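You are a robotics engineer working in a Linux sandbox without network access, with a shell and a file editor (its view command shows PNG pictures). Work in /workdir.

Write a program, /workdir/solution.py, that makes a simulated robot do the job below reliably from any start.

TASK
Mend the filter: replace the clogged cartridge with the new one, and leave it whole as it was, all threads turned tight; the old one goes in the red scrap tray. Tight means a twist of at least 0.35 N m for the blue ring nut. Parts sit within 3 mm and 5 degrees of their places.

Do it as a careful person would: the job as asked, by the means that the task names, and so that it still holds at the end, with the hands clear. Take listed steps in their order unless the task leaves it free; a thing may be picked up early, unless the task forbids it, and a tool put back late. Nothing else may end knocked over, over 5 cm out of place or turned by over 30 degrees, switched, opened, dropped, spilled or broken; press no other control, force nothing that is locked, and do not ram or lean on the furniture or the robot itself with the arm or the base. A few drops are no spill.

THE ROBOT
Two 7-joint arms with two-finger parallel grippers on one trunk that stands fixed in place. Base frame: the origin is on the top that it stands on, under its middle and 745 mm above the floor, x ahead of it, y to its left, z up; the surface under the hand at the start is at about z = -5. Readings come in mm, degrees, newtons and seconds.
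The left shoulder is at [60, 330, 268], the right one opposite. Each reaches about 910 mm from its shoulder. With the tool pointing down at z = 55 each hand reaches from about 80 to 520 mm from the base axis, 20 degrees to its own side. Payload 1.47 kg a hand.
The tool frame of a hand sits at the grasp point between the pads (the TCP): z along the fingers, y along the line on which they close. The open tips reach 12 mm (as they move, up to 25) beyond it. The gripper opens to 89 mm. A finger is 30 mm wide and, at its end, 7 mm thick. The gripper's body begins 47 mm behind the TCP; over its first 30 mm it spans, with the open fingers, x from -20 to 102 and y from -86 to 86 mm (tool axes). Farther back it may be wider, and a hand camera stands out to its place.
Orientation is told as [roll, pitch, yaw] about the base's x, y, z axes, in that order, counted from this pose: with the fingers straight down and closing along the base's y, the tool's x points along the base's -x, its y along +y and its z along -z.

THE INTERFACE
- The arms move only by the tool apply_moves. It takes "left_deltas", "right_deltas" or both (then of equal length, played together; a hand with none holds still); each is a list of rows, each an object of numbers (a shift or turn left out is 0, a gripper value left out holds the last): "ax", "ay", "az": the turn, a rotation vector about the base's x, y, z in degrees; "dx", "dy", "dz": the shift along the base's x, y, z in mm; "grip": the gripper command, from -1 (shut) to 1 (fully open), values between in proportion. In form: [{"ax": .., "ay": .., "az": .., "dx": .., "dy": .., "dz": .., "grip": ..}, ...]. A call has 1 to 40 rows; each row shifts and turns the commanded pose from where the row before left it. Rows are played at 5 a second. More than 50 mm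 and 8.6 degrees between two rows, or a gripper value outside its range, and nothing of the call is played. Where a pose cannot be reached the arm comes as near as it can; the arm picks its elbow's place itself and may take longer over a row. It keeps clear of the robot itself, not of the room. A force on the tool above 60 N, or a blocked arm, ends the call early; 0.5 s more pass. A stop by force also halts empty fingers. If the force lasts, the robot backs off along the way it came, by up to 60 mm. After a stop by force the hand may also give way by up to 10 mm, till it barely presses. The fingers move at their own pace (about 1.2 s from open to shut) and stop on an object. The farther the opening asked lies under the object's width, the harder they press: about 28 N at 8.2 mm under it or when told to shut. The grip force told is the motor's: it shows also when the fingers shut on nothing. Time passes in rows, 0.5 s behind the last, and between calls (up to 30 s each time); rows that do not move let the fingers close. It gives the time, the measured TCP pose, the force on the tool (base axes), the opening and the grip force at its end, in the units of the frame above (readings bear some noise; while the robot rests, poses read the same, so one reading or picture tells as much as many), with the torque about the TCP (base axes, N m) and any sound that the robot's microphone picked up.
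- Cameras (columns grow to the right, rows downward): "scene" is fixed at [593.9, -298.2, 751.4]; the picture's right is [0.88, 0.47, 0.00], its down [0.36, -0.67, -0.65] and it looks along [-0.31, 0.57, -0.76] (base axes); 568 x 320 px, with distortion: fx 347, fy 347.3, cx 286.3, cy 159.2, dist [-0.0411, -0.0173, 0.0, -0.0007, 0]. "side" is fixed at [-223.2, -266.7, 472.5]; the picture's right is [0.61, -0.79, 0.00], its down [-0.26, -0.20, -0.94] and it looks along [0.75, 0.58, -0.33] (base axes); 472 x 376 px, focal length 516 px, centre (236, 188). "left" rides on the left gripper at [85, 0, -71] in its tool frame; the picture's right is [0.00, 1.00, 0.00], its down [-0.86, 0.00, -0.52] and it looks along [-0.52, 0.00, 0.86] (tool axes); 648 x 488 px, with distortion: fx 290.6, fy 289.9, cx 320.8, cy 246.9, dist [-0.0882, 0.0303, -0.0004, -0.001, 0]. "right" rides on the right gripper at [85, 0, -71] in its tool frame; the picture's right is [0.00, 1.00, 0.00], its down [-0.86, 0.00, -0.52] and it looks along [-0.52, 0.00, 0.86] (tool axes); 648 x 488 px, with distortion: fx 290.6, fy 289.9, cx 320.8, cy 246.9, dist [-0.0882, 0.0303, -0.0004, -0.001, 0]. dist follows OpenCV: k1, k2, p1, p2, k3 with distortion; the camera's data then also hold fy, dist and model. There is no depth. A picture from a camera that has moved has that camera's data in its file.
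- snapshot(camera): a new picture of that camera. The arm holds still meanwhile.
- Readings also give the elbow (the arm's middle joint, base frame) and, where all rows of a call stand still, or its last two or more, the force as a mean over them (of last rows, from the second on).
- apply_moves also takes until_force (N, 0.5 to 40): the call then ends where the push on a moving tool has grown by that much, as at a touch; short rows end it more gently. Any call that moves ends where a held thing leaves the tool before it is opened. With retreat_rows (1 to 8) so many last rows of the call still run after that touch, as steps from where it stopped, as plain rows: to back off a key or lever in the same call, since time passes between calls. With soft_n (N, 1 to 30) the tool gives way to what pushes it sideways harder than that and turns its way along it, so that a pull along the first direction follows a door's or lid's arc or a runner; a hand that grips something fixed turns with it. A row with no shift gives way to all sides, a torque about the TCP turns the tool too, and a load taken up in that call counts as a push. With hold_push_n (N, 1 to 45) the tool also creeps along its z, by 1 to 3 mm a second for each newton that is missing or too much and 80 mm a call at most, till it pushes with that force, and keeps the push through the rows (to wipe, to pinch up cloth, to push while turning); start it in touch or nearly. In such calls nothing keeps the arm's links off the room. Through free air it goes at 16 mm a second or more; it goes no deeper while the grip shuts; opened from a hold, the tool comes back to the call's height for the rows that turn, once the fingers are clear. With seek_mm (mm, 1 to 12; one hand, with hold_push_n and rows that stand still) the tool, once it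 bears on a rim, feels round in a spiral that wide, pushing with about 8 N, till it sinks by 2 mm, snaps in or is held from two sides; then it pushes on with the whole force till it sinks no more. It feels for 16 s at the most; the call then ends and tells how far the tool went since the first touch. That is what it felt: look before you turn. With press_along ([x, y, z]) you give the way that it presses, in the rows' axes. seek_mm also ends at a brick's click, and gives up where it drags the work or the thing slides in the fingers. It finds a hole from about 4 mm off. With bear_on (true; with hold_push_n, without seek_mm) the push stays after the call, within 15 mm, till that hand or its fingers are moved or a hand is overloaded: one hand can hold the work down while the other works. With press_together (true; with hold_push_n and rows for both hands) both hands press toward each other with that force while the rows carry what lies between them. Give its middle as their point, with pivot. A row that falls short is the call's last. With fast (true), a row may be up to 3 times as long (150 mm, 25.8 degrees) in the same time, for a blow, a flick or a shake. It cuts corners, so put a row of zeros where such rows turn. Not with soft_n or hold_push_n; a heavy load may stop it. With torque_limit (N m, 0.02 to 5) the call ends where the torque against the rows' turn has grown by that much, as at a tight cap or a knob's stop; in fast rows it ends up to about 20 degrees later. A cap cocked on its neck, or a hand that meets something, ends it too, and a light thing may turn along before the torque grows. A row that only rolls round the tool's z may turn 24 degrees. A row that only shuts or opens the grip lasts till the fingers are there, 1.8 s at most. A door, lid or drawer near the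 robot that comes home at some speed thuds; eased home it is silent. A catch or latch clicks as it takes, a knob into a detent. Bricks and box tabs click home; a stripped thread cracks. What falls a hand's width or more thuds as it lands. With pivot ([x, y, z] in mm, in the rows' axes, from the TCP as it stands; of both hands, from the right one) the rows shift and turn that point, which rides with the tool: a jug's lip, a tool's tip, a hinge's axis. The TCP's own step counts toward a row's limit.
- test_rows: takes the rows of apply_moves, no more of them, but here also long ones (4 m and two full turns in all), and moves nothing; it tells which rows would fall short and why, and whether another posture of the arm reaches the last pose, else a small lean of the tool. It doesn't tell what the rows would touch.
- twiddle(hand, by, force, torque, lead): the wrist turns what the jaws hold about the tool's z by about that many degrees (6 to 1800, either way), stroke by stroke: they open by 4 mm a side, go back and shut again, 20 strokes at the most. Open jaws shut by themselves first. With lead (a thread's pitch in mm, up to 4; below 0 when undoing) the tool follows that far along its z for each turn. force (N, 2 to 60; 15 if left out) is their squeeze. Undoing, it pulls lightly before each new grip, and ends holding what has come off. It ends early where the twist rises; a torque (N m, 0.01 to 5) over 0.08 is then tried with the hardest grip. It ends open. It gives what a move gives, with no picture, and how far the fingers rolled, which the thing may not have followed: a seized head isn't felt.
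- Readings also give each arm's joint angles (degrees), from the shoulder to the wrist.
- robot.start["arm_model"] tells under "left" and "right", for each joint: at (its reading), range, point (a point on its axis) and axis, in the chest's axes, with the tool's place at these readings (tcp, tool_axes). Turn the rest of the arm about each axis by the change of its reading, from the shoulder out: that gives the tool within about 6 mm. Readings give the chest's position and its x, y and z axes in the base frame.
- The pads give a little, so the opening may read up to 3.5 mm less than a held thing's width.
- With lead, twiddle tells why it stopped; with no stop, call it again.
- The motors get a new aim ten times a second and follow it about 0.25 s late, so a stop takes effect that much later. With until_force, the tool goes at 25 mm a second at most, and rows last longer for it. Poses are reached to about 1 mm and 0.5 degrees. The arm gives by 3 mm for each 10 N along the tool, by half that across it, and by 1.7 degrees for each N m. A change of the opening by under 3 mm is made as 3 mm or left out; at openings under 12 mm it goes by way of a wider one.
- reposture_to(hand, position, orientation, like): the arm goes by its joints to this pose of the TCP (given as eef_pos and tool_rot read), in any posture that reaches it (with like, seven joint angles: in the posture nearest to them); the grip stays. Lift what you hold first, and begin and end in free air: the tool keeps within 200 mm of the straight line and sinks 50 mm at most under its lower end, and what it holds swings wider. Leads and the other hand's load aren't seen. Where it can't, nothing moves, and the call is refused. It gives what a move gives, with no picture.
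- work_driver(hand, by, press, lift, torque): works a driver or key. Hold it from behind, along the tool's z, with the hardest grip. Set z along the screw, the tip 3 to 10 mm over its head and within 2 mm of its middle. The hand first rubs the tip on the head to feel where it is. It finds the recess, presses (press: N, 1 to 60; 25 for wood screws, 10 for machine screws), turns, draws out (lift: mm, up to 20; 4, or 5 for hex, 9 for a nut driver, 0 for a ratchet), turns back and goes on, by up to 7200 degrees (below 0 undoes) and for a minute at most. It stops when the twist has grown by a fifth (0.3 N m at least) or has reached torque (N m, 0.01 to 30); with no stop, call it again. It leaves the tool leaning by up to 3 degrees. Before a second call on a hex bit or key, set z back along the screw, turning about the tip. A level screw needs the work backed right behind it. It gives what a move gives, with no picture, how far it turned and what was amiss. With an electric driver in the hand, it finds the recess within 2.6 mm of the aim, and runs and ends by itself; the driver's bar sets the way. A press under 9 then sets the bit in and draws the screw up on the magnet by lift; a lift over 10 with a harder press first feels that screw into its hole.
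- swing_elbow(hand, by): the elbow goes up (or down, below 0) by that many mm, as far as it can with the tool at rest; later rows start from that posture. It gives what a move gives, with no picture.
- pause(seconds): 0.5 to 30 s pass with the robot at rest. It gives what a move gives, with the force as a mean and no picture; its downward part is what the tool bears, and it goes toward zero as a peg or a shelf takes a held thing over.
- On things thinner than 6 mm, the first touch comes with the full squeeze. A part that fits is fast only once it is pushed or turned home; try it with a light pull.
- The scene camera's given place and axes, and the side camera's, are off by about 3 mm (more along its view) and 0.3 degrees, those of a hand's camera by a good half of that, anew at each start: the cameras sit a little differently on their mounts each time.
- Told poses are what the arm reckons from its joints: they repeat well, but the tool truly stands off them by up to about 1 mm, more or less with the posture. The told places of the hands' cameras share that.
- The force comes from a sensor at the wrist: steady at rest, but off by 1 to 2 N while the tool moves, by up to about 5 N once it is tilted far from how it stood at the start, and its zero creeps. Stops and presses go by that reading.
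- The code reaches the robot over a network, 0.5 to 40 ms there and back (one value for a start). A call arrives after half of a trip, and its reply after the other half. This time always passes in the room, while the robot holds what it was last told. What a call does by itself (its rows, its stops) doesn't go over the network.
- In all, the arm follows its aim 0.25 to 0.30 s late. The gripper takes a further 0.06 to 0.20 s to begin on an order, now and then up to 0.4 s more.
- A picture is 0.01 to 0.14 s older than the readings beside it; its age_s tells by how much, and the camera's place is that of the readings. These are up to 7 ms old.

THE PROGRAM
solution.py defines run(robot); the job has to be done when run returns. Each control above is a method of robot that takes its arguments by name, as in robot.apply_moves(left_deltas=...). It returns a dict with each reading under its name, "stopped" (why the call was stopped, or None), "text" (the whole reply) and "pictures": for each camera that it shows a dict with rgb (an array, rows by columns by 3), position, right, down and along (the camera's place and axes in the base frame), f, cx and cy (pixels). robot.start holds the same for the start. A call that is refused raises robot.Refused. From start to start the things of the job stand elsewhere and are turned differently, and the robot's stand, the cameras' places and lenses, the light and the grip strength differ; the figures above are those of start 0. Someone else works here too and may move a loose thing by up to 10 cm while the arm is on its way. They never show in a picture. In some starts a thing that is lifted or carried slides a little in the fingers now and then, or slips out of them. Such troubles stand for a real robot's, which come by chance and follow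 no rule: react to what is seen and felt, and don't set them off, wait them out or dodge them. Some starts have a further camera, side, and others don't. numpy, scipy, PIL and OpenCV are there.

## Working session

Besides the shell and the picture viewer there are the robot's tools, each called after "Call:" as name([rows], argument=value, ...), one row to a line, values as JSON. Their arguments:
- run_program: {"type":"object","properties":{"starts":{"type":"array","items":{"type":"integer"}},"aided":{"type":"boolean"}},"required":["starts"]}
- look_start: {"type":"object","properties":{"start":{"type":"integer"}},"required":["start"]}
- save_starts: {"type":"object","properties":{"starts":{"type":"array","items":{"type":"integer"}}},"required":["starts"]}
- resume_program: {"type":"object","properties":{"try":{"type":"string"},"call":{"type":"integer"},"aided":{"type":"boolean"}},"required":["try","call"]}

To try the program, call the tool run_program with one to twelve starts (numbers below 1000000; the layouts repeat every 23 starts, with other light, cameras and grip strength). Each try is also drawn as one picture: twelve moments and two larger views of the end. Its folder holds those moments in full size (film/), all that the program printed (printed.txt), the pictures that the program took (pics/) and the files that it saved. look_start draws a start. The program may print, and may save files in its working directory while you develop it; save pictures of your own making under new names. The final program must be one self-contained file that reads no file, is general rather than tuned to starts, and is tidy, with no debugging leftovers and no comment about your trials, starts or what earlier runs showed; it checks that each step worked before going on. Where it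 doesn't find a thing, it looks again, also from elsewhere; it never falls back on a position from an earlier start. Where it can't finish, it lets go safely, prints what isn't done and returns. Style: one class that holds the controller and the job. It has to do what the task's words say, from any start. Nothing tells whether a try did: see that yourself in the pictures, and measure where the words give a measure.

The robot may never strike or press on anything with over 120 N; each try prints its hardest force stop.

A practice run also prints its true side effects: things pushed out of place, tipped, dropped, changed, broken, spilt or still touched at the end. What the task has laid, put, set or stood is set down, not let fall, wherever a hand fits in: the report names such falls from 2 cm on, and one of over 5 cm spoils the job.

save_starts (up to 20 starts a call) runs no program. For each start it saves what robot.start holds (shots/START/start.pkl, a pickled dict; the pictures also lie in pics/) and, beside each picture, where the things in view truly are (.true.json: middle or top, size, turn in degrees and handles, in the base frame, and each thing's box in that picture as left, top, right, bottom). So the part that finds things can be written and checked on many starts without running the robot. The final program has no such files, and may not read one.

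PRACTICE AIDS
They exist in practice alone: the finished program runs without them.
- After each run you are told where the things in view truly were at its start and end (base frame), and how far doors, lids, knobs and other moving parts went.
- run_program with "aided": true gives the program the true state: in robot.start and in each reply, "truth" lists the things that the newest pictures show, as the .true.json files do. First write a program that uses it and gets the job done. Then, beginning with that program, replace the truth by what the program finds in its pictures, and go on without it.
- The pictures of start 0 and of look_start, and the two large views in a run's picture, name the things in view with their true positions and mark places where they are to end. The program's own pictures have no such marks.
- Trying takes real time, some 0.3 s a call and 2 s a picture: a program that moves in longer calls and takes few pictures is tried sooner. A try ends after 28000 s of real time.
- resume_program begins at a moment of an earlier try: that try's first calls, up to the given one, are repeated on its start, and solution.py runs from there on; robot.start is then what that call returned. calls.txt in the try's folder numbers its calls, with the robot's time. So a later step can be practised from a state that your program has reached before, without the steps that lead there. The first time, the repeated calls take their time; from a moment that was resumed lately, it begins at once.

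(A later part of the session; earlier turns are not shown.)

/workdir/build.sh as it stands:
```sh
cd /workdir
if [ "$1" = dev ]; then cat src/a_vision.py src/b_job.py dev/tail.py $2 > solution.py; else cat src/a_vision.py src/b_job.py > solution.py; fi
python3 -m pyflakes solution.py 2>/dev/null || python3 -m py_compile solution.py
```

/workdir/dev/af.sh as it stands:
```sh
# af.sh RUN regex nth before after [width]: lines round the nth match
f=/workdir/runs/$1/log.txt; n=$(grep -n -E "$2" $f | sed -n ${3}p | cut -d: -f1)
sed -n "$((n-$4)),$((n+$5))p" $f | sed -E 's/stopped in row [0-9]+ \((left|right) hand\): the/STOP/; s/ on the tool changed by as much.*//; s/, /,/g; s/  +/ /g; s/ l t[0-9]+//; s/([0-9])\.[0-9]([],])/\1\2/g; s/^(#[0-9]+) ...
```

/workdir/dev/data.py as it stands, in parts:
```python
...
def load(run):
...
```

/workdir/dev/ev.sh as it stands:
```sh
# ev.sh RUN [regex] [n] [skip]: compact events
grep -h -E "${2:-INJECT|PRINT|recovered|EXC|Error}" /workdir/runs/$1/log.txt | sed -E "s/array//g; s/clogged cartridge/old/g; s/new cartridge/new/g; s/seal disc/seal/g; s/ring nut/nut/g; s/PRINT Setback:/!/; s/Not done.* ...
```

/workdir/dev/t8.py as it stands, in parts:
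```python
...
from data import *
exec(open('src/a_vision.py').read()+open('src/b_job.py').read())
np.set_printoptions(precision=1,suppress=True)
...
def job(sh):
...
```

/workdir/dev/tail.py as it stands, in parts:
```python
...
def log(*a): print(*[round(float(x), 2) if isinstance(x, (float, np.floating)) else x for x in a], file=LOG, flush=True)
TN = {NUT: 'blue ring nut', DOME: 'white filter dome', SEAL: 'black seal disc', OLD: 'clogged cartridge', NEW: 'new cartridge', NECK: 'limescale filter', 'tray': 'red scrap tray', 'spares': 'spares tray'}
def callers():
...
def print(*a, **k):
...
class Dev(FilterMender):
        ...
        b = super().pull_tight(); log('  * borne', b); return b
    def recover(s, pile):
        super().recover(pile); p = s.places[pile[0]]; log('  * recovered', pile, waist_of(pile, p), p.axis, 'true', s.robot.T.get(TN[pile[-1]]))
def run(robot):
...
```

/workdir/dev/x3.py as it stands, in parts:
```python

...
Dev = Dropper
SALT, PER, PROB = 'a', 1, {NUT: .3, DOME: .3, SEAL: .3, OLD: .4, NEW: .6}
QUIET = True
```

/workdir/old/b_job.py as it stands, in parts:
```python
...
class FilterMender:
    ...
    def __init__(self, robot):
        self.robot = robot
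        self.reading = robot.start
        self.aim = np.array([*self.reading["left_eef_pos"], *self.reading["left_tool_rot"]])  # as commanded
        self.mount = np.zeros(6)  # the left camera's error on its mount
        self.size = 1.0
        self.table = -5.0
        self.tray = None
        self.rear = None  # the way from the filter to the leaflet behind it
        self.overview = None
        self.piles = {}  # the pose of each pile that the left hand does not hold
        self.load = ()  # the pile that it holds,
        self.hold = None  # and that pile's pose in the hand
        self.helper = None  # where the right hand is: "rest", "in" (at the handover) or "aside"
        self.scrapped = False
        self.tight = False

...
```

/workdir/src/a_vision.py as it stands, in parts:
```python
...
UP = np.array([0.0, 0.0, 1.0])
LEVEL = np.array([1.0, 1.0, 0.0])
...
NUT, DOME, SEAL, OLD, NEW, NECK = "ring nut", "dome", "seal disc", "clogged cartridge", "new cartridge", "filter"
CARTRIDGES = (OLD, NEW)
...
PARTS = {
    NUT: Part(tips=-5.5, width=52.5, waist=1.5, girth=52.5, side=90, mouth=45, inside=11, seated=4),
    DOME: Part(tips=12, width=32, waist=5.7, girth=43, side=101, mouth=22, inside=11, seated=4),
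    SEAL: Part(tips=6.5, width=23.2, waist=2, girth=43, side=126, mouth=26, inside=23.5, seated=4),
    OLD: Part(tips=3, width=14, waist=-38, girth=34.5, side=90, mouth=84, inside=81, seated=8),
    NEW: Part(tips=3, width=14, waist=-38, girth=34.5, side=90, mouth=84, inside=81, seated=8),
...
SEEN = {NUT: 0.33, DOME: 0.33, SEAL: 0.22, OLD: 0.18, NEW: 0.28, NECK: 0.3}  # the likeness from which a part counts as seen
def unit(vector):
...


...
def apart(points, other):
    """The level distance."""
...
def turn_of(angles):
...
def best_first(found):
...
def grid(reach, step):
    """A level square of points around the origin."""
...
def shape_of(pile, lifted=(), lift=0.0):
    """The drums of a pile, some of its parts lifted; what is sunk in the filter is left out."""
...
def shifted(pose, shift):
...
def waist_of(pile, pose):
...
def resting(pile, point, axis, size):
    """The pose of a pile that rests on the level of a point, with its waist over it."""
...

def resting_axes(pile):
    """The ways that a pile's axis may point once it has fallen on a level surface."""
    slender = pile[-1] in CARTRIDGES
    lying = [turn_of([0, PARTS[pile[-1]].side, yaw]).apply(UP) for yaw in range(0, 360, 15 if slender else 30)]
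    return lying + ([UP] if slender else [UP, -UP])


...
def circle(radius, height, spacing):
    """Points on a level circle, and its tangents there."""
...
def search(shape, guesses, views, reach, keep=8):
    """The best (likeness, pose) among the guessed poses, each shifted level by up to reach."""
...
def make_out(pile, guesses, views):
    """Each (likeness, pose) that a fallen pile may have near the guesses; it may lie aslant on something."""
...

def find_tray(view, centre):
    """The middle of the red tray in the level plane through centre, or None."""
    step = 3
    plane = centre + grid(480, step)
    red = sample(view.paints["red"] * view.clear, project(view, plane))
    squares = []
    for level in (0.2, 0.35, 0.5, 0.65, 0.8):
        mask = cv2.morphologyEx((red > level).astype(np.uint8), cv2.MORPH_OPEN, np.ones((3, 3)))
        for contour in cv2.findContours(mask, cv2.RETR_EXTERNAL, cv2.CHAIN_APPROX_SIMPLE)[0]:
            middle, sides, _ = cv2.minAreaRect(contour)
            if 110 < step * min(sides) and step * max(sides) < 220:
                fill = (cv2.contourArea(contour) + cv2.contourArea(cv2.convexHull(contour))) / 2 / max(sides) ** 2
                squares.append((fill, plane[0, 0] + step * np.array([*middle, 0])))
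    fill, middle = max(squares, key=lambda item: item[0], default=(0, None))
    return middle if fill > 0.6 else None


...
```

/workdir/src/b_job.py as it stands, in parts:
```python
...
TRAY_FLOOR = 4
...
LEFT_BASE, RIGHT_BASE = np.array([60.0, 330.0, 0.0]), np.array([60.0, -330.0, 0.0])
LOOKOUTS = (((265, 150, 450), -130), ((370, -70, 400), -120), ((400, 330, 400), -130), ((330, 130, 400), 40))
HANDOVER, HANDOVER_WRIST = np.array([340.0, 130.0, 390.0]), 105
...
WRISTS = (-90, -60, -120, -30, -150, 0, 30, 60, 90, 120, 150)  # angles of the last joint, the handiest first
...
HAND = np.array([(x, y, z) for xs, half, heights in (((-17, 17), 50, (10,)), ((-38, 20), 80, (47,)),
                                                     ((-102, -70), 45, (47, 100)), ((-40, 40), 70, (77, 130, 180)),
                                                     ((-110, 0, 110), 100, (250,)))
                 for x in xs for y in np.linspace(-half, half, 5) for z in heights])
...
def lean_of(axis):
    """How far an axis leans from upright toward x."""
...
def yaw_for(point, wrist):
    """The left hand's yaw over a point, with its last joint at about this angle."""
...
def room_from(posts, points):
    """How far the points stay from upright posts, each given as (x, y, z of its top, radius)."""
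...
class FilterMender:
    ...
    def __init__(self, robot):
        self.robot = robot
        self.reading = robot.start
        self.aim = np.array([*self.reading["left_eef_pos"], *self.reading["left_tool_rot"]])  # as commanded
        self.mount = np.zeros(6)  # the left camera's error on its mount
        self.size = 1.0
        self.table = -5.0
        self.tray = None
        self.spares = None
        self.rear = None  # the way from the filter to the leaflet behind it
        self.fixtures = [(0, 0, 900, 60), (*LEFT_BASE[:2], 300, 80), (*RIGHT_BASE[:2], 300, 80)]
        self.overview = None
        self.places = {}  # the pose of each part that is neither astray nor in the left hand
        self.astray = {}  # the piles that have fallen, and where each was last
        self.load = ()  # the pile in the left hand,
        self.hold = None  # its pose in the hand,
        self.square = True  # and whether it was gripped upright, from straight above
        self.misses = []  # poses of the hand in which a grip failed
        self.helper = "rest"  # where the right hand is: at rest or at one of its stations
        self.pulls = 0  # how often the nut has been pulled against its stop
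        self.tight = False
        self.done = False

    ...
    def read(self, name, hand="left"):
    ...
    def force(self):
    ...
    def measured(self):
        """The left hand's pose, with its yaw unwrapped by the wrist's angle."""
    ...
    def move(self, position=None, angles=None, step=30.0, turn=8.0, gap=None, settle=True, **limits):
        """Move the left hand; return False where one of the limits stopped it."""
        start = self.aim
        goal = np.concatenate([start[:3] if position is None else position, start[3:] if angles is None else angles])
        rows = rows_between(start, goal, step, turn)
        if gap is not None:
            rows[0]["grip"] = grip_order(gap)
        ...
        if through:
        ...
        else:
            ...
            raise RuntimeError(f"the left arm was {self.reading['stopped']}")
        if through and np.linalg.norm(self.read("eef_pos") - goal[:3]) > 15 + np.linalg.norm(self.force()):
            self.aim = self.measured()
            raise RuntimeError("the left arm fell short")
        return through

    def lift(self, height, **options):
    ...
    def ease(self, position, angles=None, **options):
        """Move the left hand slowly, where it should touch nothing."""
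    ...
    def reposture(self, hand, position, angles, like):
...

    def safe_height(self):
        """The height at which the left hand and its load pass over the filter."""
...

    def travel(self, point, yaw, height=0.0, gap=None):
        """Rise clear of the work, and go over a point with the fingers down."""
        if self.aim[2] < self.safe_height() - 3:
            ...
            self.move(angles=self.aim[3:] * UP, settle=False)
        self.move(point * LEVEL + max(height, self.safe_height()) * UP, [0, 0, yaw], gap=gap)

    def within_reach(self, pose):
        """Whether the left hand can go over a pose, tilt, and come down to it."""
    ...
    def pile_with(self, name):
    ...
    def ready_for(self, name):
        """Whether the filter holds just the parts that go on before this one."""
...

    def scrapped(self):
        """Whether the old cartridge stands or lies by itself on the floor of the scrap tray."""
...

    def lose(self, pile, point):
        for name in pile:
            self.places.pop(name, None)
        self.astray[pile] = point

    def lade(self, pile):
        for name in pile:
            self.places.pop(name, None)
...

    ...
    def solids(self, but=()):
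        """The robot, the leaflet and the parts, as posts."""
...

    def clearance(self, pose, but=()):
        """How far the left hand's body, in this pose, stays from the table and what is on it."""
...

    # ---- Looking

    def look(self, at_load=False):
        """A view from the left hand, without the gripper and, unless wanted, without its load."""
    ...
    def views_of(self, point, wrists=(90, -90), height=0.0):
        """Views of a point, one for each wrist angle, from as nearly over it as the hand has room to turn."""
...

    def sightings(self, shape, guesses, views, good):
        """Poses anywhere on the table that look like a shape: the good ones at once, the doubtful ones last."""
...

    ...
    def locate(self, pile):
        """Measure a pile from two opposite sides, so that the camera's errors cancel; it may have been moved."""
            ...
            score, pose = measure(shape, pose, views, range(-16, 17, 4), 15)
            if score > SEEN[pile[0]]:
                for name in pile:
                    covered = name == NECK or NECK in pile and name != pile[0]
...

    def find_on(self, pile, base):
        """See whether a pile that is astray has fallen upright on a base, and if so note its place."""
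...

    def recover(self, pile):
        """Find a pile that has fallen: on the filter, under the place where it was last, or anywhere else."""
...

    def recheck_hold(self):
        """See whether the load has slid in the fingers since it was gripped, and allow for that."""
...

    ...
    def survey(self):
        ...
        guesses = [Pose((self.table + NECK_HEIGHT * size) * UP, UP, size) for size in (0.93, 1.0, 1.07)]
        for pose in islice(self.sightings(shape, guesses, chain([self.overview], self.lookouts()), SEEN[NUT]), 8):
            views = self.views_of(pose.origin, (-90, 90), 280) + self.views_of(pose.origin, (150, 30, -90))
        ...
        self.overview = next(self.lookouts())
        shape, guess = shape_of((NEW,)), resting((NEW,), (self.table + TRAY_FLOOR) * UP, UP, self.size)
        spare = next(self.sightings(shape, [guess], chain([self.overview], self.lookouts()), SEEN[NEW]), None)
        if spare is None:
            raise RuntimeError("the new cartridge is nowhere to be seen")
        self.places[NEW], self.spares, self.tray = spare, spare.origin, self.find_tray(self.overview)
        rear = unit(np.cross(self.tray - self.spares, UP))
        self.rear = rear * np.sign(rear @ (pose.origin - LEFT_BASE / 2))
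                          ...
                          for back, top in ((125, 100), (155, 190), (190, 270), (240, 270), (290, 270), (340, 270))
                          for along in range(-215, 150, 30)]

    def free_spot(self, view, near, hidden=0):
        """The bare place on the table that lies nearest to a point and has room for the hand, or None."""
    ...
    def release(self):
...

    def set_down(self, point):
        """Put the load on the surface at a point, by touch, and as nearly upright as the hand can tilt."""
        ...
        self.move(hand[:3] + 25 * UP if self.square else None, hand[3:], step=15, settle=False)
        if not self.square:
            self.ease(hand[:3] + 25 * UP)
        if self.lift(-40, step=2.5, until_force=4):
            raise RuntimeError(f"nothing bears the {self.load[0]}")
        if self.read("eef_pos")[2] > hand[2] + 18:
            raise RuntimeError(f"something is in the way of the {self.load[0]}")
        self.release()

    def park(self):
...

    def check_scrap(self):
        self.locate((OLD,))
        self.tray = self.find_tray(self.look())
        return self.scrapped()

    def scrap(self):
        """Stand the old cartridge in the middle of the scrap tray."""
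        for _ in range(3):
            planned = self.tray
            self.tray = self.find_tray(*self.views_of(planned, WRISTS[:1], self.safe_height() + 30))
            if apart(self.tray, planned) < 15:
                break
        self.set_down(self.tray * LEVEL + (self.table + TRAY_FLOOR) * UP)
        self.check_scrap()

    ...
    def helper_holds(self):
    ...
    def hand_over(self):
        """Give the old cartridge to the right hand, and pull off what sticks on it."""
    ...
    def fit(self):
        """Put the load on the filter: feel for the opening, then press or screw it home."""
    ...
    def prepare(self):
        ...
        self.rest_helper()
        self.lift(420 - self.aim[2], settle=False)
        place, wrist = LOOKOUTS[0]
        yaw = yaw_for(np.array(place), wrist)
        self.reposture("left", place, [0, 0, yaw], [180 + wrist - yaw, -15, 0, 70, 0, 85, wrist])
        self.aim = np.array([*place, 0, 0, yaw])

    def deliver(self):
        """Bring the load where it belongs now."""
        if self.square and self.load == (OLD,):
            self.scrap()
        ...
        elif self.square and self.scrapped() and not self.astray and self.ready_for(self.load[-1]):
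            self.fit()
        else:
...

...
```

View /workdir/v.png

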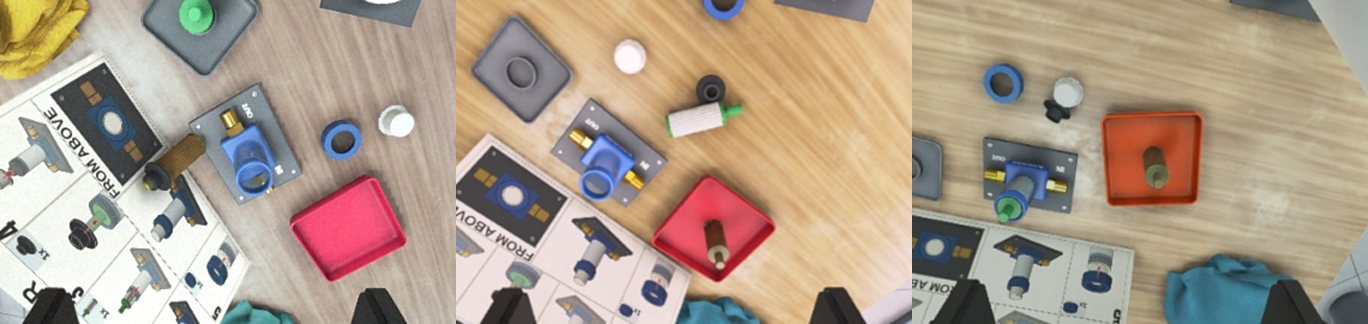

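```bash
cd /workdir && cat runs/02[01]_*/log.txt | grep -B1 recovered | grep make_out | sed -E "s/ *make_out \(([^)]*)\) \(([0-9.]*),.*/\1 \2/; s/[',]//g" | awk '{v=$NF; $NF=""; a[$0]=a[$0]" "v} END{for(k in a) print k, a[k]}'; grep -B1 "recovered ('seal disc',)" runs/021_start28/log.txt | grep make_out | cut -c1-40; python3 - <<'E'
import json,glob,numpy as np
o=[]
for k in range(23):
    T={}
    for f in glob.glob(f'/workdir/shots/{k}/**/*.true.json',recursive=True)+glob.glob(f'/workdir/shots/{k}/*.true.json'):
        d=json.load(open(f)); d=d if isinstance(d,list) else d.get('things',d)
        for t in d: T[t['name']]=t
    try:
        L,F,R,N=[np.array(T[n]['centre'][:2]) for n in ('limescale filter leaflet','limescale filter','red scrap tray','new cartridge')]
    except KeyError: continue
    r=np.cross([*(R-N),0],[0,0,1])[:2]; r/=np.linalg.norm(r); r*=np.sign(r@(L-F)); a=np.array([-r[1],r[0]])
    o.append([(L-F)@r,(L-F)@a,(T['limescale filter leaflet']['yaw']-np.degrees(np.arctan2(-a[1],-a[0]))+180)%360-180,*T['limescale filter leaflet']['size'],*T['limescale filter leaflet']['foot_top_z']])
o=np.array(o); print(len(o),o.min(0).round(),o.max(0).round(),sep='\n')
E
```

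```text
seal disc clogged cartridge   0.29 0.38 0.36 0.27 0.36 0.28 0.32 0.28 0.34 0.44 0.45 0.32 0.33 0.35
ring nut   0.73 0.5 0.5 0.51 0.5 0.5 0.52 0.52 0.52 0.56 0.51 0.51
clogged cartridge   0.29 0.42
dome   0.47 0.19 0.57 0.56 0.7 0.54 0.88 0.51 0.0 0.44 0.7
seal disc   0.49 0.5 0.47 0.36 0.45 0.43 0.5
   make_out ('seal disc',) (0.45, array(
   make_out ('seal disc',) (0.43, array(
22
[171. -68. -14. 420. 193. 265.  -9. 256.]
[203.  53.   1. 420. 193. 265.  -1. 265.]
```

```bash
cd /workdir && cat > dev/ed.py <<'E'
class Ed:
    def __init__(s,p): s.p=p; s.s=open(p).read()
    def rep(s,a,b,new):
        i=s.s.index(a); j=s.s.index(b,i); s.s=s.s[:i]+new+s.s[j:]
    def sub(s,a,b):
        assert a in s.s, a
        s.s=s.s.replace(a,b)
    def save(s): open(s.p,'w').write(s.s)
E
python3 - <<'E'
exec(open('dev/ed.py').read())
e=Ed('src/a_vision.py')
e.sub('''def resting_axes(pile):''','''def foot_of(pile, pose):
    """The point under a pile's waist, at the level of its lowest edge."""
    return pose.origin - resting(pile, 0 * UP, pose.axis, pose.size).origin


def resting_axes(pile):''')
e.save()
e=Ed('src/b_job.py')
e.sub('''        if through and np.linalg.norm(self.read("eef_pos") - goal[:3]) > 15 + np.linalg.norm(self.force()):
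            self.aim = self.measured()
            raise RuntimeError("the left arm fell short")
''','''        shortfall = through * (np.linalg.norm(self.read("eef_pos") - goal[:3]) - np.linalg.norm(self.force()))
        if shortfall > 15 or "out of reach" in self.reading["text"]:
            self.aim = self.measured()
        if shortfall > 15:
            raise RuntimeError("the left arm fell short")
''')
e.sub('''    def safe_height(self):''','''    def straighten(self):
        """Bring the left arm into its working posture, high over the table and with the elbow up."""
        self.lift(420 - self.aim[2], settle=False)
        place, wrist = LOOKOUTS[0]
        yaw = yaw_for(np.array(place), wrist)
        self.reposture("left", place, [0, 0, yaw], [180 + wrist - yaw, -15, 0, 70, 0, 85, wrist])
        self.aim = np.array([*place, 0, 0, yaw])

    def safe_height(self):''')
e.sub('''        self.move(point * LEVEL + max(height, self.safe_height()) * UP, [0, 0, yaw], gap=gap)
''','''        if np.abs(self.read("joint angles")[[2, 4]]).max() > 55 and not self.load and self.helper == "rest":
            with suppress(self.robot.Refused):
                self.straighten()
        goal = np.array([*point[:2], max(height, self.safe_height()), 0, 0, yaw])
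        rooms = [self.clearance(pose) for pose in np.linspace(self.aim, goal, 20)]
        if min(rooms) < min(rooms[0], rooms[-1], 0):
            self.lift(self.safe_height() + 130 - self.aim[2], settle=False)
            self.move(goal[:3] * LEVEL + self.aim[2] * UP, goal[3:], settle=False)
        self.move(goal[:3], goal[3:], gap=gap)
''')
e.sub('''"""Rise clear of the work, and go over a point with the fingers down."""''','''"""Rise clear of the work, if need be of the leaflet too, and go over a point with the fingers down."""''')
e.rep('''        self.lift(420 - self.aim[2], settle=False)
        place, wrist = LOOKOUTS[0]
        yaw = yaw_for(np.array(place), wrist)
        self.reposture("left", place, [0, 0, yaw], [180 + wrist - yaw, -15, 0, 70, 0, 85, wrist])
        self.aim = np.array([*place, 0, 0, yaw])

    def deliver''',"    def deliver","        self.straighten()\n\n")
e.rep("    def scrapped(self):","    def lade(",'''    def lose(self, pile, point):
        for name in pile:
            self.places.pop(name, None)
        self.astray[pile] = point
        self.scrapped &= OLD not in pile

''')
e.sub("        self.pulls = 0","        self.scrapped = False\n        self.pulls = 0")
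e.rep("    def check_scrap(","    def scrap(",'''    def check_scrap(self):
        """See that the old cartridge stands or lies on the floor of the scrap tray."""
        try:
            self.locate((OLD,))
        except RuntimeError:
            if (OLD,) not in self.astray:
                raise
            self.recover((OLD,))
        foot = foot_of((OLD,), self.places[OLD])
        self.tray = self.find_tray(self.look())
        self.scrapped = bool(apart(foot, self.tray) < 52 and foot[2] < self.table + TRAY_FLOOR + 10)
        return self.scrapped

''')
e.s=e.s.replace("self.scrapped()","self.scrapped")
e.rep("    def clearance(","    # ---- Looking",'''    def low_things(self):
        """The trays and the filter's base, as posts."""
        if self.tray is None:
            return []
        neck = self.places[NECK].origin
        return [(*place[:2], self.table + height, radius) for place, height, radius in (
            (self.tray, 33, 105), (self.spares, 18, 75), (neck, 10, 92), (neck, 48, 60))]

    def clearance(self, pose, but=()):
        """How far the left hand's body, in this pose, stays from the table and what is on it."""
        posts = self.solids(but) + self.low_things() + [(0, 0, self.table, 2000)]
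        return room_from(posts, pose[:3] + turn_of(pose[3:]).apply(HAND))

    def plausible(self, pile, pose):
        """Whether a pile can be in this pose: neither sunk in the table nor where something else is."""
        return foot_of(pile, pose)[2] > self.table - 6 and room_from(self.solids(), waist_of(pile, pose)) > -12

''')
e.rep("    def sightings(","    def find_tray(",'''    def sightings(self, pile, guesses, views):
        """Poses anywhere on the table that look like a pile: the good ones at once, the doubtful ones last."""
        cells = [cell for cell in (HANDOVER * LEVEL + grid(480, 80)).reshape(-1, 3) if apart(cell, LEFT_BASE) < 720 and cell[0] > 0]
        doubtful = []
        for view in views:
            found = (search(shape_of(pile), [shifted(guess, cell) for guess in guesses], [view], 40, keep=2) for cell in cells)
            found = best_first((score, pose) for score, pose in found if score > 0.08 and self.plausible(pile, pose))
            yield from (pose for score, pose in found[:3] if score > SEEN[pile[-1]])
            doubtful += found
        yield from (pose for _, pose in best_first(doubtful))

''')
e.sub("self.sightings(shape, guesses, chain([self.overview], self.lookouts()), SEEN[NUT])","self.sightings((NUT, DOME), guesses, chain([self.overview], self.lookouts()))")
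e.sub('''        shape, guess = shape_of((NEW,)), resting((NEW,), (self.table + TRAY_FLOOR) * UP, UP, self.size)
        spare = next(self.sightings(shape, [guess], chain([self.overview], self.lookouts()), SEEN[NEW]), None)
''','''        guess = resting((NEW,), (self.table + TRAY_FLOOR) * UP, UP, self.size)
        spare = next(self.sightings((NEW,), [guess], chain([self.overview], self.lookouts())), None)
''')
e.sub("rear = unit(np.cross(self.tray - self.spares, UP))","rear = turn_of([0, 0, -6]).apply(unit(np.cross(self.tray - self.spares, UP)))")
e.sub("for along in range(-215, 150, 30)]","for along in range(-255, 256, 30)]\n        self.fixtures.append((*self.spares[:2], self.table + 35, 28))")
e.sub("            if score > SEEN[pile[0]]:\n","            if score > SEEN[pile[0]] or pile == (OLD,) and self.helper_holds():\n")
e.rep("    def recover(","    def recheck_hold(",'''    def leads(self, pile, lying):
        """Points on which a fallen pile may rest, the likeliest first."""
        last, neck = self.astray[pile] * LEVEL + self.table * UP, self.places[NECK].origin
        sighted = (foot_of(pile, pose) for pose in self.sightings(pile, [shifted(pose, self.table * UP) for pose in lying], self.lookouts()))
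        visited = []
        for point in chain([last], islice(sighted, 2), [neck], islice(sighted, 12), last + circle(90, 0, 90)[0]):
            if all(np.linalg.norm(point - other) > 25 for other in visited):
                visited.append(point)
                yield point

    def recover(self, pile):
        """Find a pile that has fallen. If only its lowest part is found, the others stay astray."""
        if apart(self.astray[pile], self.places[NECK].origin) < 120 and self.find_on(pile, NECK):
            return
        lying = [resting(pile, 2 * UP, axis, self.size) for axis in resting_axes(pile)]
        found = [(0.0, None, pile)]
        for count, point in enumerate(self.leads(pile, lying)):
            views = self.views_of(point + 60 * UP)
            guesses = [shifted(pose, point + rise * UP) for pose in lying for rise in (0, 15, 30)]
            for parts in {pile, pile[-1:]}:
                found += [(score * (1 if parts == pile else 0.7), pose, parts)
                          for score, pose in make_out(parts, guesses, views) if self.plausible(parts, pose)]
            score, pose, parts = best_first(found)[0]
            if score > SEEN[pile[-1]] * max(1.5 - 0.08 * count, 0.7):
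                self.places.update(dict.fromkeys(parts, pose))
                point = self.astray.pop(pile)
                self.astray.update({(name,): point for name in pile if name not in parts})
                return
        raise RuntimeError(f"the {pile[-1]} is nowhere to be seen")

''')
e.sub("            if score > SEEN[pile[0]] or pile","            if score > SEEN[pile[0]] * (1 if pose.axis[2] == 1 else 0.55) or pile")
e.rep("    def set_down(","    def check_scrap(",'''    def placing(self, point, yaw):
        """The (room, pose) of the hand that rests the load on a point: upright if it can tilt so far, or else on its side."""
        lean, slender = lean_of(self.hold.axis), self.load[-1] in CARTRIDGES
        tilt = np.clip(-lean, -47 if slender else -35, 60)
        if abs(lean + tilt) > (5 if slender else 45):
            tilt = np.clip(min(PARTS[self.load[-1]].side, 120) * np.sign(lean) - lean, -35, 60)
        origin, axis = turn_of([0, tilt, yaw]).apply([self.hold.origin, self.hold.axis])
        position = resting(self.load, point, axis, self.size).origin - origin
        room = min(self.clearance([*position, 0, each, yaw]) for each in ([tilt] if abs(lean + tilt) < 45 else [tilt, -35, 55]))
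        return room, np.array([*position, 0, tilt, yaw])

    def lower_into(self, hand):
        """Bring the hand from above into this pose, by touch, and let go."""
        self.move(hand[:3] + 25 * UP if self.square else None, hand[3:], step=15, settle=False)
        if not self.square:
            self.ease(hand[:3] + 25 * UP, settle=False)
        if self.lift(-40, step=2.5, until_force=4):
            raise RuntimeError(f"nothing bears the {self.load[0]}")
        if self.read("eef_pos")[2] > hand[2] + 18:
            raise RuntimeError(f"something is in the way of the {self.load[0]}")
        self.release()

    def set_down(self, point):
        self.recheck_hold()
        ways = [self.placing(point, yaw_for(point, wrist)) for wrist in WRISTS]
        hand = next((hand for _, hand in best_first((min(room, 24) // 8, hand) for room, hand in ways) if self.within_reach(hand)), None)
        if hand is None:
            raise RuntimeError(f"the place for the {self.load[0]} is out of reach")
        self.travel(hand[:3], hand[5])
        self.lower_into(hand)

    def right_up(self):
        """Turn up a load that had fallen over where it lay, if there is room for that, or else in the open."""
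        spot = self.aim[:3] * LEVEL + self.table * UP
        room, hand = self.placing(spot, self.aim[5])
        useful = abs(hand[4] - self.aim[4]) > 45
        if not (useful and room > 3 and room_from(self.solids() + self.low_things(), spot) > 20 and self.within_reach(hand)):
            return self.park()
        self.lift(hand[2] + 25 - self.aim[2], step=15, settle=False)
        self.lower_into(hand)

    def park(self):
        """Put the load on a bare place of the table: near the filter, or in the open if the hand has to tilt."""
        near = self.places[NECK].origin - (0 if self.square else 200) * self.rear
        spot = self.free_spot(self.overview, near)
        lookouts = self.lookouts()
        for _ in LOOKOUTS:
            if spot is None:
                self.overview = next(lookouts)
                spot = self.free_spot(self.overview, near)
            if spot is not None:
                self.travel(spot, yaw_for(spot, WRISTS[0]))
                planned, spot = spot, self.free_spot(self.look(), spot, hidden=1)
                if spot is not None and apart(spot, planned) < 10:
                    return self.set_down(spot)
        raise RuntimeError("there is no room on the table")

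''')
e.rep("        if self.square and self.load == (OLD,):","            self.fit()",'''        if not self.square:
            self.right_up()
        elif self.load == (OLD,):
            self.scrap()
        elif OLD in self.load:
            self.hand_over()
        elif self.scrapped and not self.astray and self.ready_for(self.load[-1]):
''')
e.save()
e=Ed('dev/tail.py')
e.sub("p = s.places[pile[0]]; log('  * recovered', pile,","p = s.places[pile[-1]]; log('  * recovered', s.pile_with(pile[-1]),")
e.sub("    def recover(s, pile):","""    def straighten(s):
        log('  * straighten', s.read('joint angles')); super().straighten()
    def recover(s, pile):""")
e.sub("'spares': 'spares tray'}","'spares': 'spares tray', 'leaf': 'limescale filter leaflet'}")
e.save()
E
./build.sh dev dev/x3.py; cat > dev/t11.py <<'E'
# make_out at the true place on stored recover views: t11.py run n1 n2 pile...
exec(open('dev/t8.py').read().split("if __name__")[0])
S={s['n']:s for s in load(sys.argv[1])}; a,b=S[int(sys.argv[2])],S[int(sys.argv[3])]
pile=tuple(globals()[x] for x in sys.argv[4:]); j=job(a); t=a['T'][TN[pile[-1]][0]]; print(t['centre'],t['tilt'],t['yaw'])
lying=[resting(pile,2*UP,ax,j.size) for ax in resting_axes(pile)]; pt=np.array(t['centre'])*LEVEL+j.table*UP
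for parts in {pile,pile[-1:]}:
    t0=time.time(); r=make_out(parts,[shifted(p,pt+k*UP) for p in lying for k in (0,15,30)],[job(a).look(),job(b).look()])
    print(parts,round(time.time()-t0),[(round(float(s),2),waist_of(pile,p).round(),p.axis) for s,p in best_first(r)[:3]])
E
python3 dev/t11.py 021_start24 122 125 SEAL OLD | sed 's/array//g'
```

```text
[365.0, 102.0, 55.0] 39 26.0
('clogged cartridge',) 3 [(0.15, ([359., 124.,  52.]), ([0.3, 0. , 1. ])), (0.13, ([358., 116.,  27.]), ([-0.5,  0.5, -0.8])), (0.06, ([355., 108.,  19.]), ([-0.3,  0.9, -0.4]))]
('seal disc', 'clogged cartridge') 5 [(0.37, ([362., 107.,  47.]), ([ 0.4, -0.5,  0.8])), (0.13, ([363., 110.,  35.]), ([-0.5,  0.5, -0.8])), (0.0, ([360., 101.,  27.]), ([ 0.4, -0.7,  0.6]))]
```

```bash
cd /workdir && sed -i "s/SALT, PER, PROB = 'a'/SALT, PER, PROB = 'b'/" dev/x3.py && ./build.sh dev dev/x3.py
```

```text
(no output)
```

Call:
run_program(starts=[24,26,27,28,30,33], aided=true)

```text
start 24: the program ran to its end; ended at 1082 s after 576 calls; force stops 0; side effects: none; picture: runs/022_start24/film.png
truly, at the start (base frame, mm): new cartridge middle [176.0, 113.0, 61.0], turned -121.0 degrees; white filter dome middle [342.0, 208.0, 144.0], turned -141.0 degrees; blue ring nut middle [342.0, 208.0, 125.0], turned -141.0 degrees; clogged cartridge middle [342.0, 208.0, 93.0], turned -141.0 degrees; filter scrap top [454.0, 408.0, 3.0], turned -135.0 degrees; limescale filter leaflet middle [456.0, 50.0, 132.0], turned -140.0 degrees; red scrap tray middle [454.0, 408.0, 14.0], turned -135.0 degrees; limescale filter middle [342.0, 208.0, 61.0], turned -141.0 degrees; yellow t-shirt middle [199.0, -156.0, 35.0], its own corners (two of the hem, then the upper outer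 ends) [[152.0, -90.0, 1.0], [214.0, -138.0, 1.0], [133.0, -230.0, 0.0], [218.0, -63.0, 2.0]], the middle of its top edge [216.0, -260.0, 1.0], 17% lying open
truly, at the end (base frame, mm): new cartridge middle [339.0, 210.0, 93.0], turned -84.0 degrees; white filter dome middle [339.0, 210.0, 144.0], turned -111.0 degrees; blue ring nut middle [338.0, 210.0, 125.0], turned -146.0 degrees; clogged cartridge middle [454.0, 406.0, 61.0], turned 46.0 degrees; filter scrap top [454.0, 408.0, 3.0], turned -135.0 degrees; red scrap tray middle [454.0, 408.0, 14.0], turned -135.0 degrees; limescale filter middle [338.0, 210.0, 61.0], turned 85.0 degrees; limescale filter leaflet middle [456.0, 50.0, 132.0], turned -140.0 degrees; teal beach shorts middle [785.0, 329.0, 33.0], its own corners (two of the hem, then the upper outer ends) [[765.0, 371.0, 1.0], [669.0, 283.0, 1.0], [735.0, 202.0, 5.0], [867.0, 276.0, 1.0]], the middle of its top edge [739.0, 266.0, 1.0], 18% lying open
The filter is mended.

start 26: the program ran to its end; ended at 1530 s after 810 calls; force stops 0; side effects: none; picture: runs/022_start26/film.png
truly, at the start (base frame, mm): new cartridge middle [284.0, -40.0, 55.0], turned -115.0 degrees; white filter dome middle [394.0, 85.0, 130.0], turned -124.0 degrees; blue ring nut middle [394.0, 85.0, 113.0], turned -124.0 degrees; clogged cartridge middle [394.0, 85.0, 83.0], turned -124.0 degrees; filter scrap top [428.0, 287.0, 2.0], turned -120.0 degrees; red scrap tray middle [428.0, 287.0, 13.0], turned -120.0 degrees; limescale filter leaflet middle [582.0, 28.0, 130.0], turned -124.0 degrees; limescale filter middle [394.0, 85.0, 55.0], turned -124.0 degrees; spares tray middle [284.0, -40.0, 6.0], turned -115.0 degrees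; yellow t-shirt middle [365.0, -305.0, 33.0], its own corners (two of the hem, then the upper outer ends) [[301.0, -256.0, -1.0], [374.0, -283.0, -1.0], [324.0, -396.0, -1.0], [356.0, -211.0, 1.0]], the middle of its top edge [412.0, -400.0, -1.0], 17% lying open
truly, at the end (base frame, mm): new cartridge middle [394.0, 85.0, 83.0], turned 124.0 degrees; white filter dome middle [393.0, 85.0, 130.0], turned 162.0 degrees; blue ring nut middle [394.0, 85.0, 113.0], turned 57.0 degrees; clogged cartridge middle [436.0, 299.0, 55.0], turned -103.0 degrees; filter scrap top [436.0, 297.0, 2.0], turned -124.0 degrees; red scrap tray middle [436.0, 297.0, 13.0], turned -124.0 degrees; limescale filter middle [394.0, 85.0, 55.0], turned -125.0 degrees; limescale filter leaflet middle [582.0, 28.0, 130.0], turned -124.0 degrees; yellow t-shirt middle [365.0, -305.0, 33.0], its own corners (two of the hem, then the upper outer ends) [[301.0, -256.0, -1.0], [374.0, -283.0, -1.0], [324.0, -396.0, -1.0], [356.0, -211.0, 1.0]], the middle of its top edge [412.0, -400.0, -1.0], 17% lying open; teal beach shorts middle [781.0, 332.0, 31.0], its own corners (two of the hem, then the upper outer ends) [[749.0, 366.0, -1.0], [684.0, 254.0, -1.0], [771.0, 196.0, 3.0], [875.0, 305.0, 0.0]], the middle of its top edge [756.0, 258.0, -1.0], 18% lying open
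The filter is mended.

start 27: the program ran to its end; ended at 1075 s after 577 calls; force stops 0; side effects: filter old was dropped, not set down; picture: runs/022_start27/film.png
truly, at the start (base frame, mm): new cartridge middle [273.0, -59.0, 57.0], turned -129.0 degrees; white filter dome middle [380.0, 67.0, 134.0], turned -122.0 degrees; blue ring nut middle [380.0, 67.0, 117.0], turned -122.0 degrees; clogged cartridge middle [380.0, 67.0, 86.0], turned -122.0 degrees; filter scrap top [482.0, 252.0, 3.0], turned -119.0 degrees; limescale filter leaflet middle [562.0, 9.0, 131.0], turned -123.0 degrees; limescale filter middle [380.0, 67.0, 57.0], turned -122.0 degrees; red scrap tray middle [482.0, 252.0, 15.0], turned -119.0 degrees; spares tray middle [273.0, -59.0, 7.0], turned -129.0 degrees; yellow t-shirt middle [365.0, -324.0, 34.0], its own corners (two of the hem, then the upper outer ends) [[299.0, -278.0, 0.0], [373.0, -302.0, 0.0], [327.0, -416.0, 0.0], [352.0, -230.0, 2.0]], the middle of its top edge [415.0, -417.0, 0.0], 17% lying open
truly, at the end (base frame, mm): new cartridge middle [273.0, -59.0, 57.0], turned -129.0 degrees; black seal disc middle [341.0, 276.0, 8.0], turned -31.0 degrees; white filter dome middle [309.0, 195.0, 15.0], turned -111.0 degrees; blue ring nut middle [240.0, 107.0, 9.0], turned -44.0 degrees; clogged cartridge middle [424.0, 259.0, 29.0], turned -65.0 degrees; filter scrap top [482.0, 252.0, 3.0], turned -119.0 degrees; limescale filter middle [378.0, 68.0, 57.0], turned -122.0 degrees; red scrap tray middle [482.0, 252.0, 15.0], turned -119.0 degrees; limescale filter leaflet middle [562.0, 9.0, 131.0], turned -123.0 degrees; yellow t-shirt middle [365.0, -324.0, 34.0], its own corners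 (two of the hem, then the upper outer ends) [[299.0, -278.0, 0.0], [373.0, -302.0, 0.0], [327.0, -416.0, 0.0], [352.0, -230.0, 2.0]], the middle of its top edge [415.0, -417.0, 0.0], 17% lying open; spares tray middle [273.0, -59.0, 7.0], turned -129.0 degrees
Not done: the new cartridge is not seated; the seal disc is not seated; the dome is not seated; the

start 28: the program ran to its end; ended at 1270 s after 679 calls; force stops 0; side effects: none; picture: runs/022_start28/film.png
truly, at the start (base frame, mm): new cartridge middle [436.0, -186.0, 50.0], turned -98.0 degrees; white filter dome middle [428.0, 11.0, 127.0], turned -93.0 degrees; blue ring nut middle [428.0, 11.0, 109.0], turned -93.0 degrees; clogged cartridge middle [428.0, 11.0, 79.0], turned -93.0 degrees; filter scrap top [367.0, 201.0, -4.0], turned -79.0 degrees; spares tray middle [436.0, -186.0, 0.0], turned -98.0 degrees; red scrap tray middle [367.0, 201.0, 6.0], turned -79.0 degrees; yellow t-shirt middle [603.0, -339.0, 28.0], its own corners (two of the hem, then the upper outer ends) [[523.0, -330.0, -6.0], [600.0, -316.0, -6.0], [615.0, -438.0, -7.0], [547.0, -263.0, -5.0]], the middle of its top edge [692.0, -396.0, -6.0], 17% lying open; limescale filter leaflet middle [625.0, -13.0, 125.0], turned -94.0 degrees; limescale filter middle [428.0, 11.0, 50.0], turned -93.0 degrees
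truly, at the end (base frame, mm): new cartridge middle [428.0, 11.0, 79.0], turned -85.0 degrees; white filter dome middle [428.0, 11.0, 127.0], turned -87.0 degrees; blue ring nut middle [428.0, 11.0, 109.0], turned 18.0 degrees; clogged cartridge middle [368.0, 202.0, 50.0], turned -155.0 degrees; filter scrap top [367.0, 201.0, -4.0], turned -79.0 degrees; red scrap tray middle [367.0, 201.0, 6.0], turned -79.0 degrees; limescale filter middle [428.0, 11.0, 50.0], turned -93.0 degrees; limescale filter leaflet middle [626.0, -13.0, 125.0], turned -94.0 degrees; teal beach shorts middle [633.0, 422.0, 26.0], its own corners (two of the hem, then the upper outer ends) [[588.0, 434.0, -6.0], [590.0, 305.0, -6.0], [695.0, 300.0, -2.0], [728.0, 447.0, -6.0]], the middle of its top edge [650.0, 345.0, -6.0], 18% lying open
The filter is mended.

start 30: the program ran to its end; ended at 1019 s after 516 calls; force stops 0; side effects: filter seal on the floor; picture: runs/022_start30/film.png
truly, at the start (base frame, mm): new cartridge middle [187.0, 114.0, 56.0], turned -156.0 degrees; white filter dome middle [358.0, 202.0, 138.0], turned -145.0 degrees; blue ring nut middle [358.0, 202.0, 119.0], turned -145.0 degrees; clogged cartridge middle [358.0, 202.0, 87.0], turned -145.0 degrees; filter scrap top [472.0, 378.0, 0.0], turned -140.0 degrees; limescale filter leaflet middle [498.0, 75.0, 128.0], turned -148.0 degrees; red scrap tray middle [472.0, 378.0, 11.0], turned -140.0 degrees; limescale filter middle [358.0, 202.0, 56.0], turned -145.0 degrees; yellow t-shirt middle [192.0, -152.0, 31.0], its own corners (two of the hem, then the upper outer ends) [[149.0, -84.0, -3.0], [208.0, -135.0, -3.0], [122.0, -223.0, -3.0], [217.0, -61.0, -2.0]],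 the middle of its top edge [202.0, -258.0, -3.0], 17% lying open
truly, at the end (base frame, mm): new cartridge middle [155.0, 156.0, 56.0], turned -155.0 degrees; white filter dome middle [266.0, 414.0, 12.0], turned -100.0 degrees; blue ring nut middle [320.0, 345.0, 6.0], turned -88.0 degrees; clogged cartridge middle [473.0, 378.0, 57.0], turned -117.0 degrees; filter scrap top [472.0, 378.0, 0.0], turned -140.0 degrees; spares tray middle [155.0, 157.0, 4.0], turned -158.0 degrees; limescale filter middle [358.0, 202.0, 56.0], turned -145.0 degrees; limescale filter leaflet middle [498.0, 75.0, 128.0], turned -148.0 degrees; yellow t-shirt middle [192.0, -152.0, 31.0], its own corners (two of the hem, then the upper outer ends) [[149.0, -84.0, -3.0], [208.0, -135.0, -3.0], [122.0, -223.0, -3.0], [217.0, -61.0, -2.0]], the middle of its top edge [202.0, -258.0, -3.0], 17% lying open
Not done: the new cartridge is not seated; the seal disc is not seated; the dome is not seated; the

start 33: the program ran to its end; ended at 1000 s after 527 calls; force stops 0; side effects: none; picture: runs/022_start33/film.png
truly, at the start (base frame, mm): new cartridge middle [408.0, -2.0, 55.0], turned -91.0 degrees; white filter dome middle [450.0, 151.0, 132.0], turned -97.0 degrees; blue ring nut middle [450.0, 151.0, 114.0], turned -97.0 degrees; clogged cartridge middle [450.0, 151.0, 84.0], turned -97.0 degrees; filter scrap top [420.0, 351.0, 2.0], turned -112.0 degrees; red scrap tray middle [420.0, 351.0, 13.0], turned -112.0 degrees; limescale filter middle [450.0, 151.0, 55.0], turned -97.0 degrees; spares tray middle [408.0, -2.0, 6.0], turned -91.0 degrees; limescale filter leaflet middle [621.0, 152.0, 131.0], turned -97.0 degrees
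truly, at the end (base frame, mm): new cartridge middle [448.0, 151.0, 84.0], turned -79.0 degrees; white filter dome middle [448.0, 151.0, 132.0], turned -78.0 degrees; blue ring nut middle [447.0, 151.0, 114.0], turned 162.0 degrees; clogged cartridge middle [419.0, 350.0, 55.0], turned 106.0 degrees; filter scrap top [421.0, 351.0, 2.0], turned -112.0 degrees; red scrap tray middle [421.0, 351.0, 13.0], turned -112.0 degrees; limescale filter middle [447.0, 151.0, 55.0], turned -103.0 degrees; limescale filter leaflet middle [621.0, 152.0, 131.0], turned -97.0 degrees; teal beach shorts middle [683.0, 547.0, 32.0], its own corners (two of the hem, then the upper outer ends) [[639.0, 563.0, -1.0], [632.0, 433.0, -1.0], [736.0, 422.0, 4.0], [779.0, 566.0, 0.0]], the middle of its top edge [694.0, 470.0, -1.0], 18% lying open
The filter is mended.
```

```bash
cd /workdir && for k in 24 26 27 28 30 33; do echo "--- $k"; bash dev/ev.sh 022_start$k 'INJECT|PRINT|recovered|EXC|Error|borne' 60 | awk '/INJECT/{print; getline; next} {print}' | sed -E 's/recovered/R/; s/\] \[[^]]*\] true//' | head -30 | tr '\n' ';' | cut -c1-900; echo; done; grep -n "true limescale filter \[" runs/022_start24/log.txt | tail -8 | tr -d ' ' | tr '\n' ' '
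```

```text
--- 24
INJECT nut;R nut dome seal old filter [342 208 130 [342 209 120 142 -111 0];INJECT seal old;R seal old [233 354 18 [237 346 -5 44 34 88];INJECT dome;R dome [218 400 21  [225 388 -7 46 32 102];! something is in the way of the left hand;R dome [255 427 24 [256 443 -9 47 177 102];R dome [263 424 1.07 [263 425 -1 33 -57 0];borne 0.72;PRINT The filter is mended.;

--- 26
! the seal slipped;R seal old filter [393 85 113 [393 86 111 129 -123 0];INJECT seal old;R seal old [335 202 17 [329 210 -6 39 -150 88];! the left arm fell short;! something is in the way of the left hand;INJECT seal;R seal [186 74 12 [186 75 -2 15 -153 180];R seal [177 137 16 [172 138 -14 38 -28 125];R seal [174 141 16 [179 142 -14 38 155 125];R seal [176 141 -0.42 [176 142 -2 15 112 0];INJECT new;R new [538 170 18 [542 180 -6 35 156 90];R new [268 281 14  [269 290 -6 35 165 90];INJECT dome;R dome [186 68 27 [186 69 -2 29 136 180];R dome [248 207 20 [254 220 -14 46 145 102];R dome [245 217 0.34 [245 218 -2 29 167 0];borne 0.7;PRINT The filter is mended.;

--- 27
INJECT old;R old filter [380 69 170 [424 259 -13 71 -65 111];! the old is not where it was;R old [318 236 57 [424 259 -13 71 -65 111];9  ! the fingers missed the old;! the old is not where it was;R old [330 228 58  [424 259 -13 71 -65 111];13  ! the fingers missed the old;PRINT ND;

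--- 28
INJECT seal old;R seal old [487 -91 17  [484 -82 -15 53 -173 79];! the seal slipped;R seal old [493 -88 18 [490 -79 -15 53 -166 79];R seal old [208 0.48 11 [208 10 -12 34 177 88];INJECT seal;R seal [292 -20 14  [292 -20 13 30 -36 0];R seal [295 -225 7.44 [206 2 168 203 134 19];R seal [198 -49 10 [197 -44 -20 33 -100 125];R seal [199 -43 -6.29 [199 -43 -8 10 116 0];INJECT nut;R nut [280 26 3.09 [280 27 -8 13 -26 0];borne 0.53;PRINT The filter is mended.;

--- 30
INJECT seal;R seal [232 98 17 [-329 1220 -744 -726 95 0];! something is in the way of the left hand;! the fingers missed the seal;! something is in the way of the left hand;2  ! the fingers missed the seal;6  ! something is in the way of the left hand;! the fingers missed the seal;! something is in the way of the left hand;2  ! the fingers missed the seal;9  ! something is in the way of the left hand;PRINT ND;

--- 33
INJECT dome;R dome [275 69 26 [275 69 -2 29 -130 180];R dome [229 172 18 [233 184 -13 44 22 101];R dome [234 189 -0.5  [234 189 -2 29 -89 0];INJECT seal old;R seal old [485 -9.15 16 [485 -18 -6 40 -13 87];! something is in the way of the left hand;R seal old [273 108 16 [271 100 -6 40 173 88];INJECT seal;R seal [306 122 -1.05 [306 123 -2 15 166 0];borne 0.7;PRINT The filter is mended.;

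13:truelimescalefilter[342,208,-1,123,-141,0] 79:truelimescalefilter[342,209,-1,123,-141,0] 111:truelimescalefilter[339,210,-1,123,87,0] 616:truelimescalefilter[338,210,-1,123,85,0] 
```

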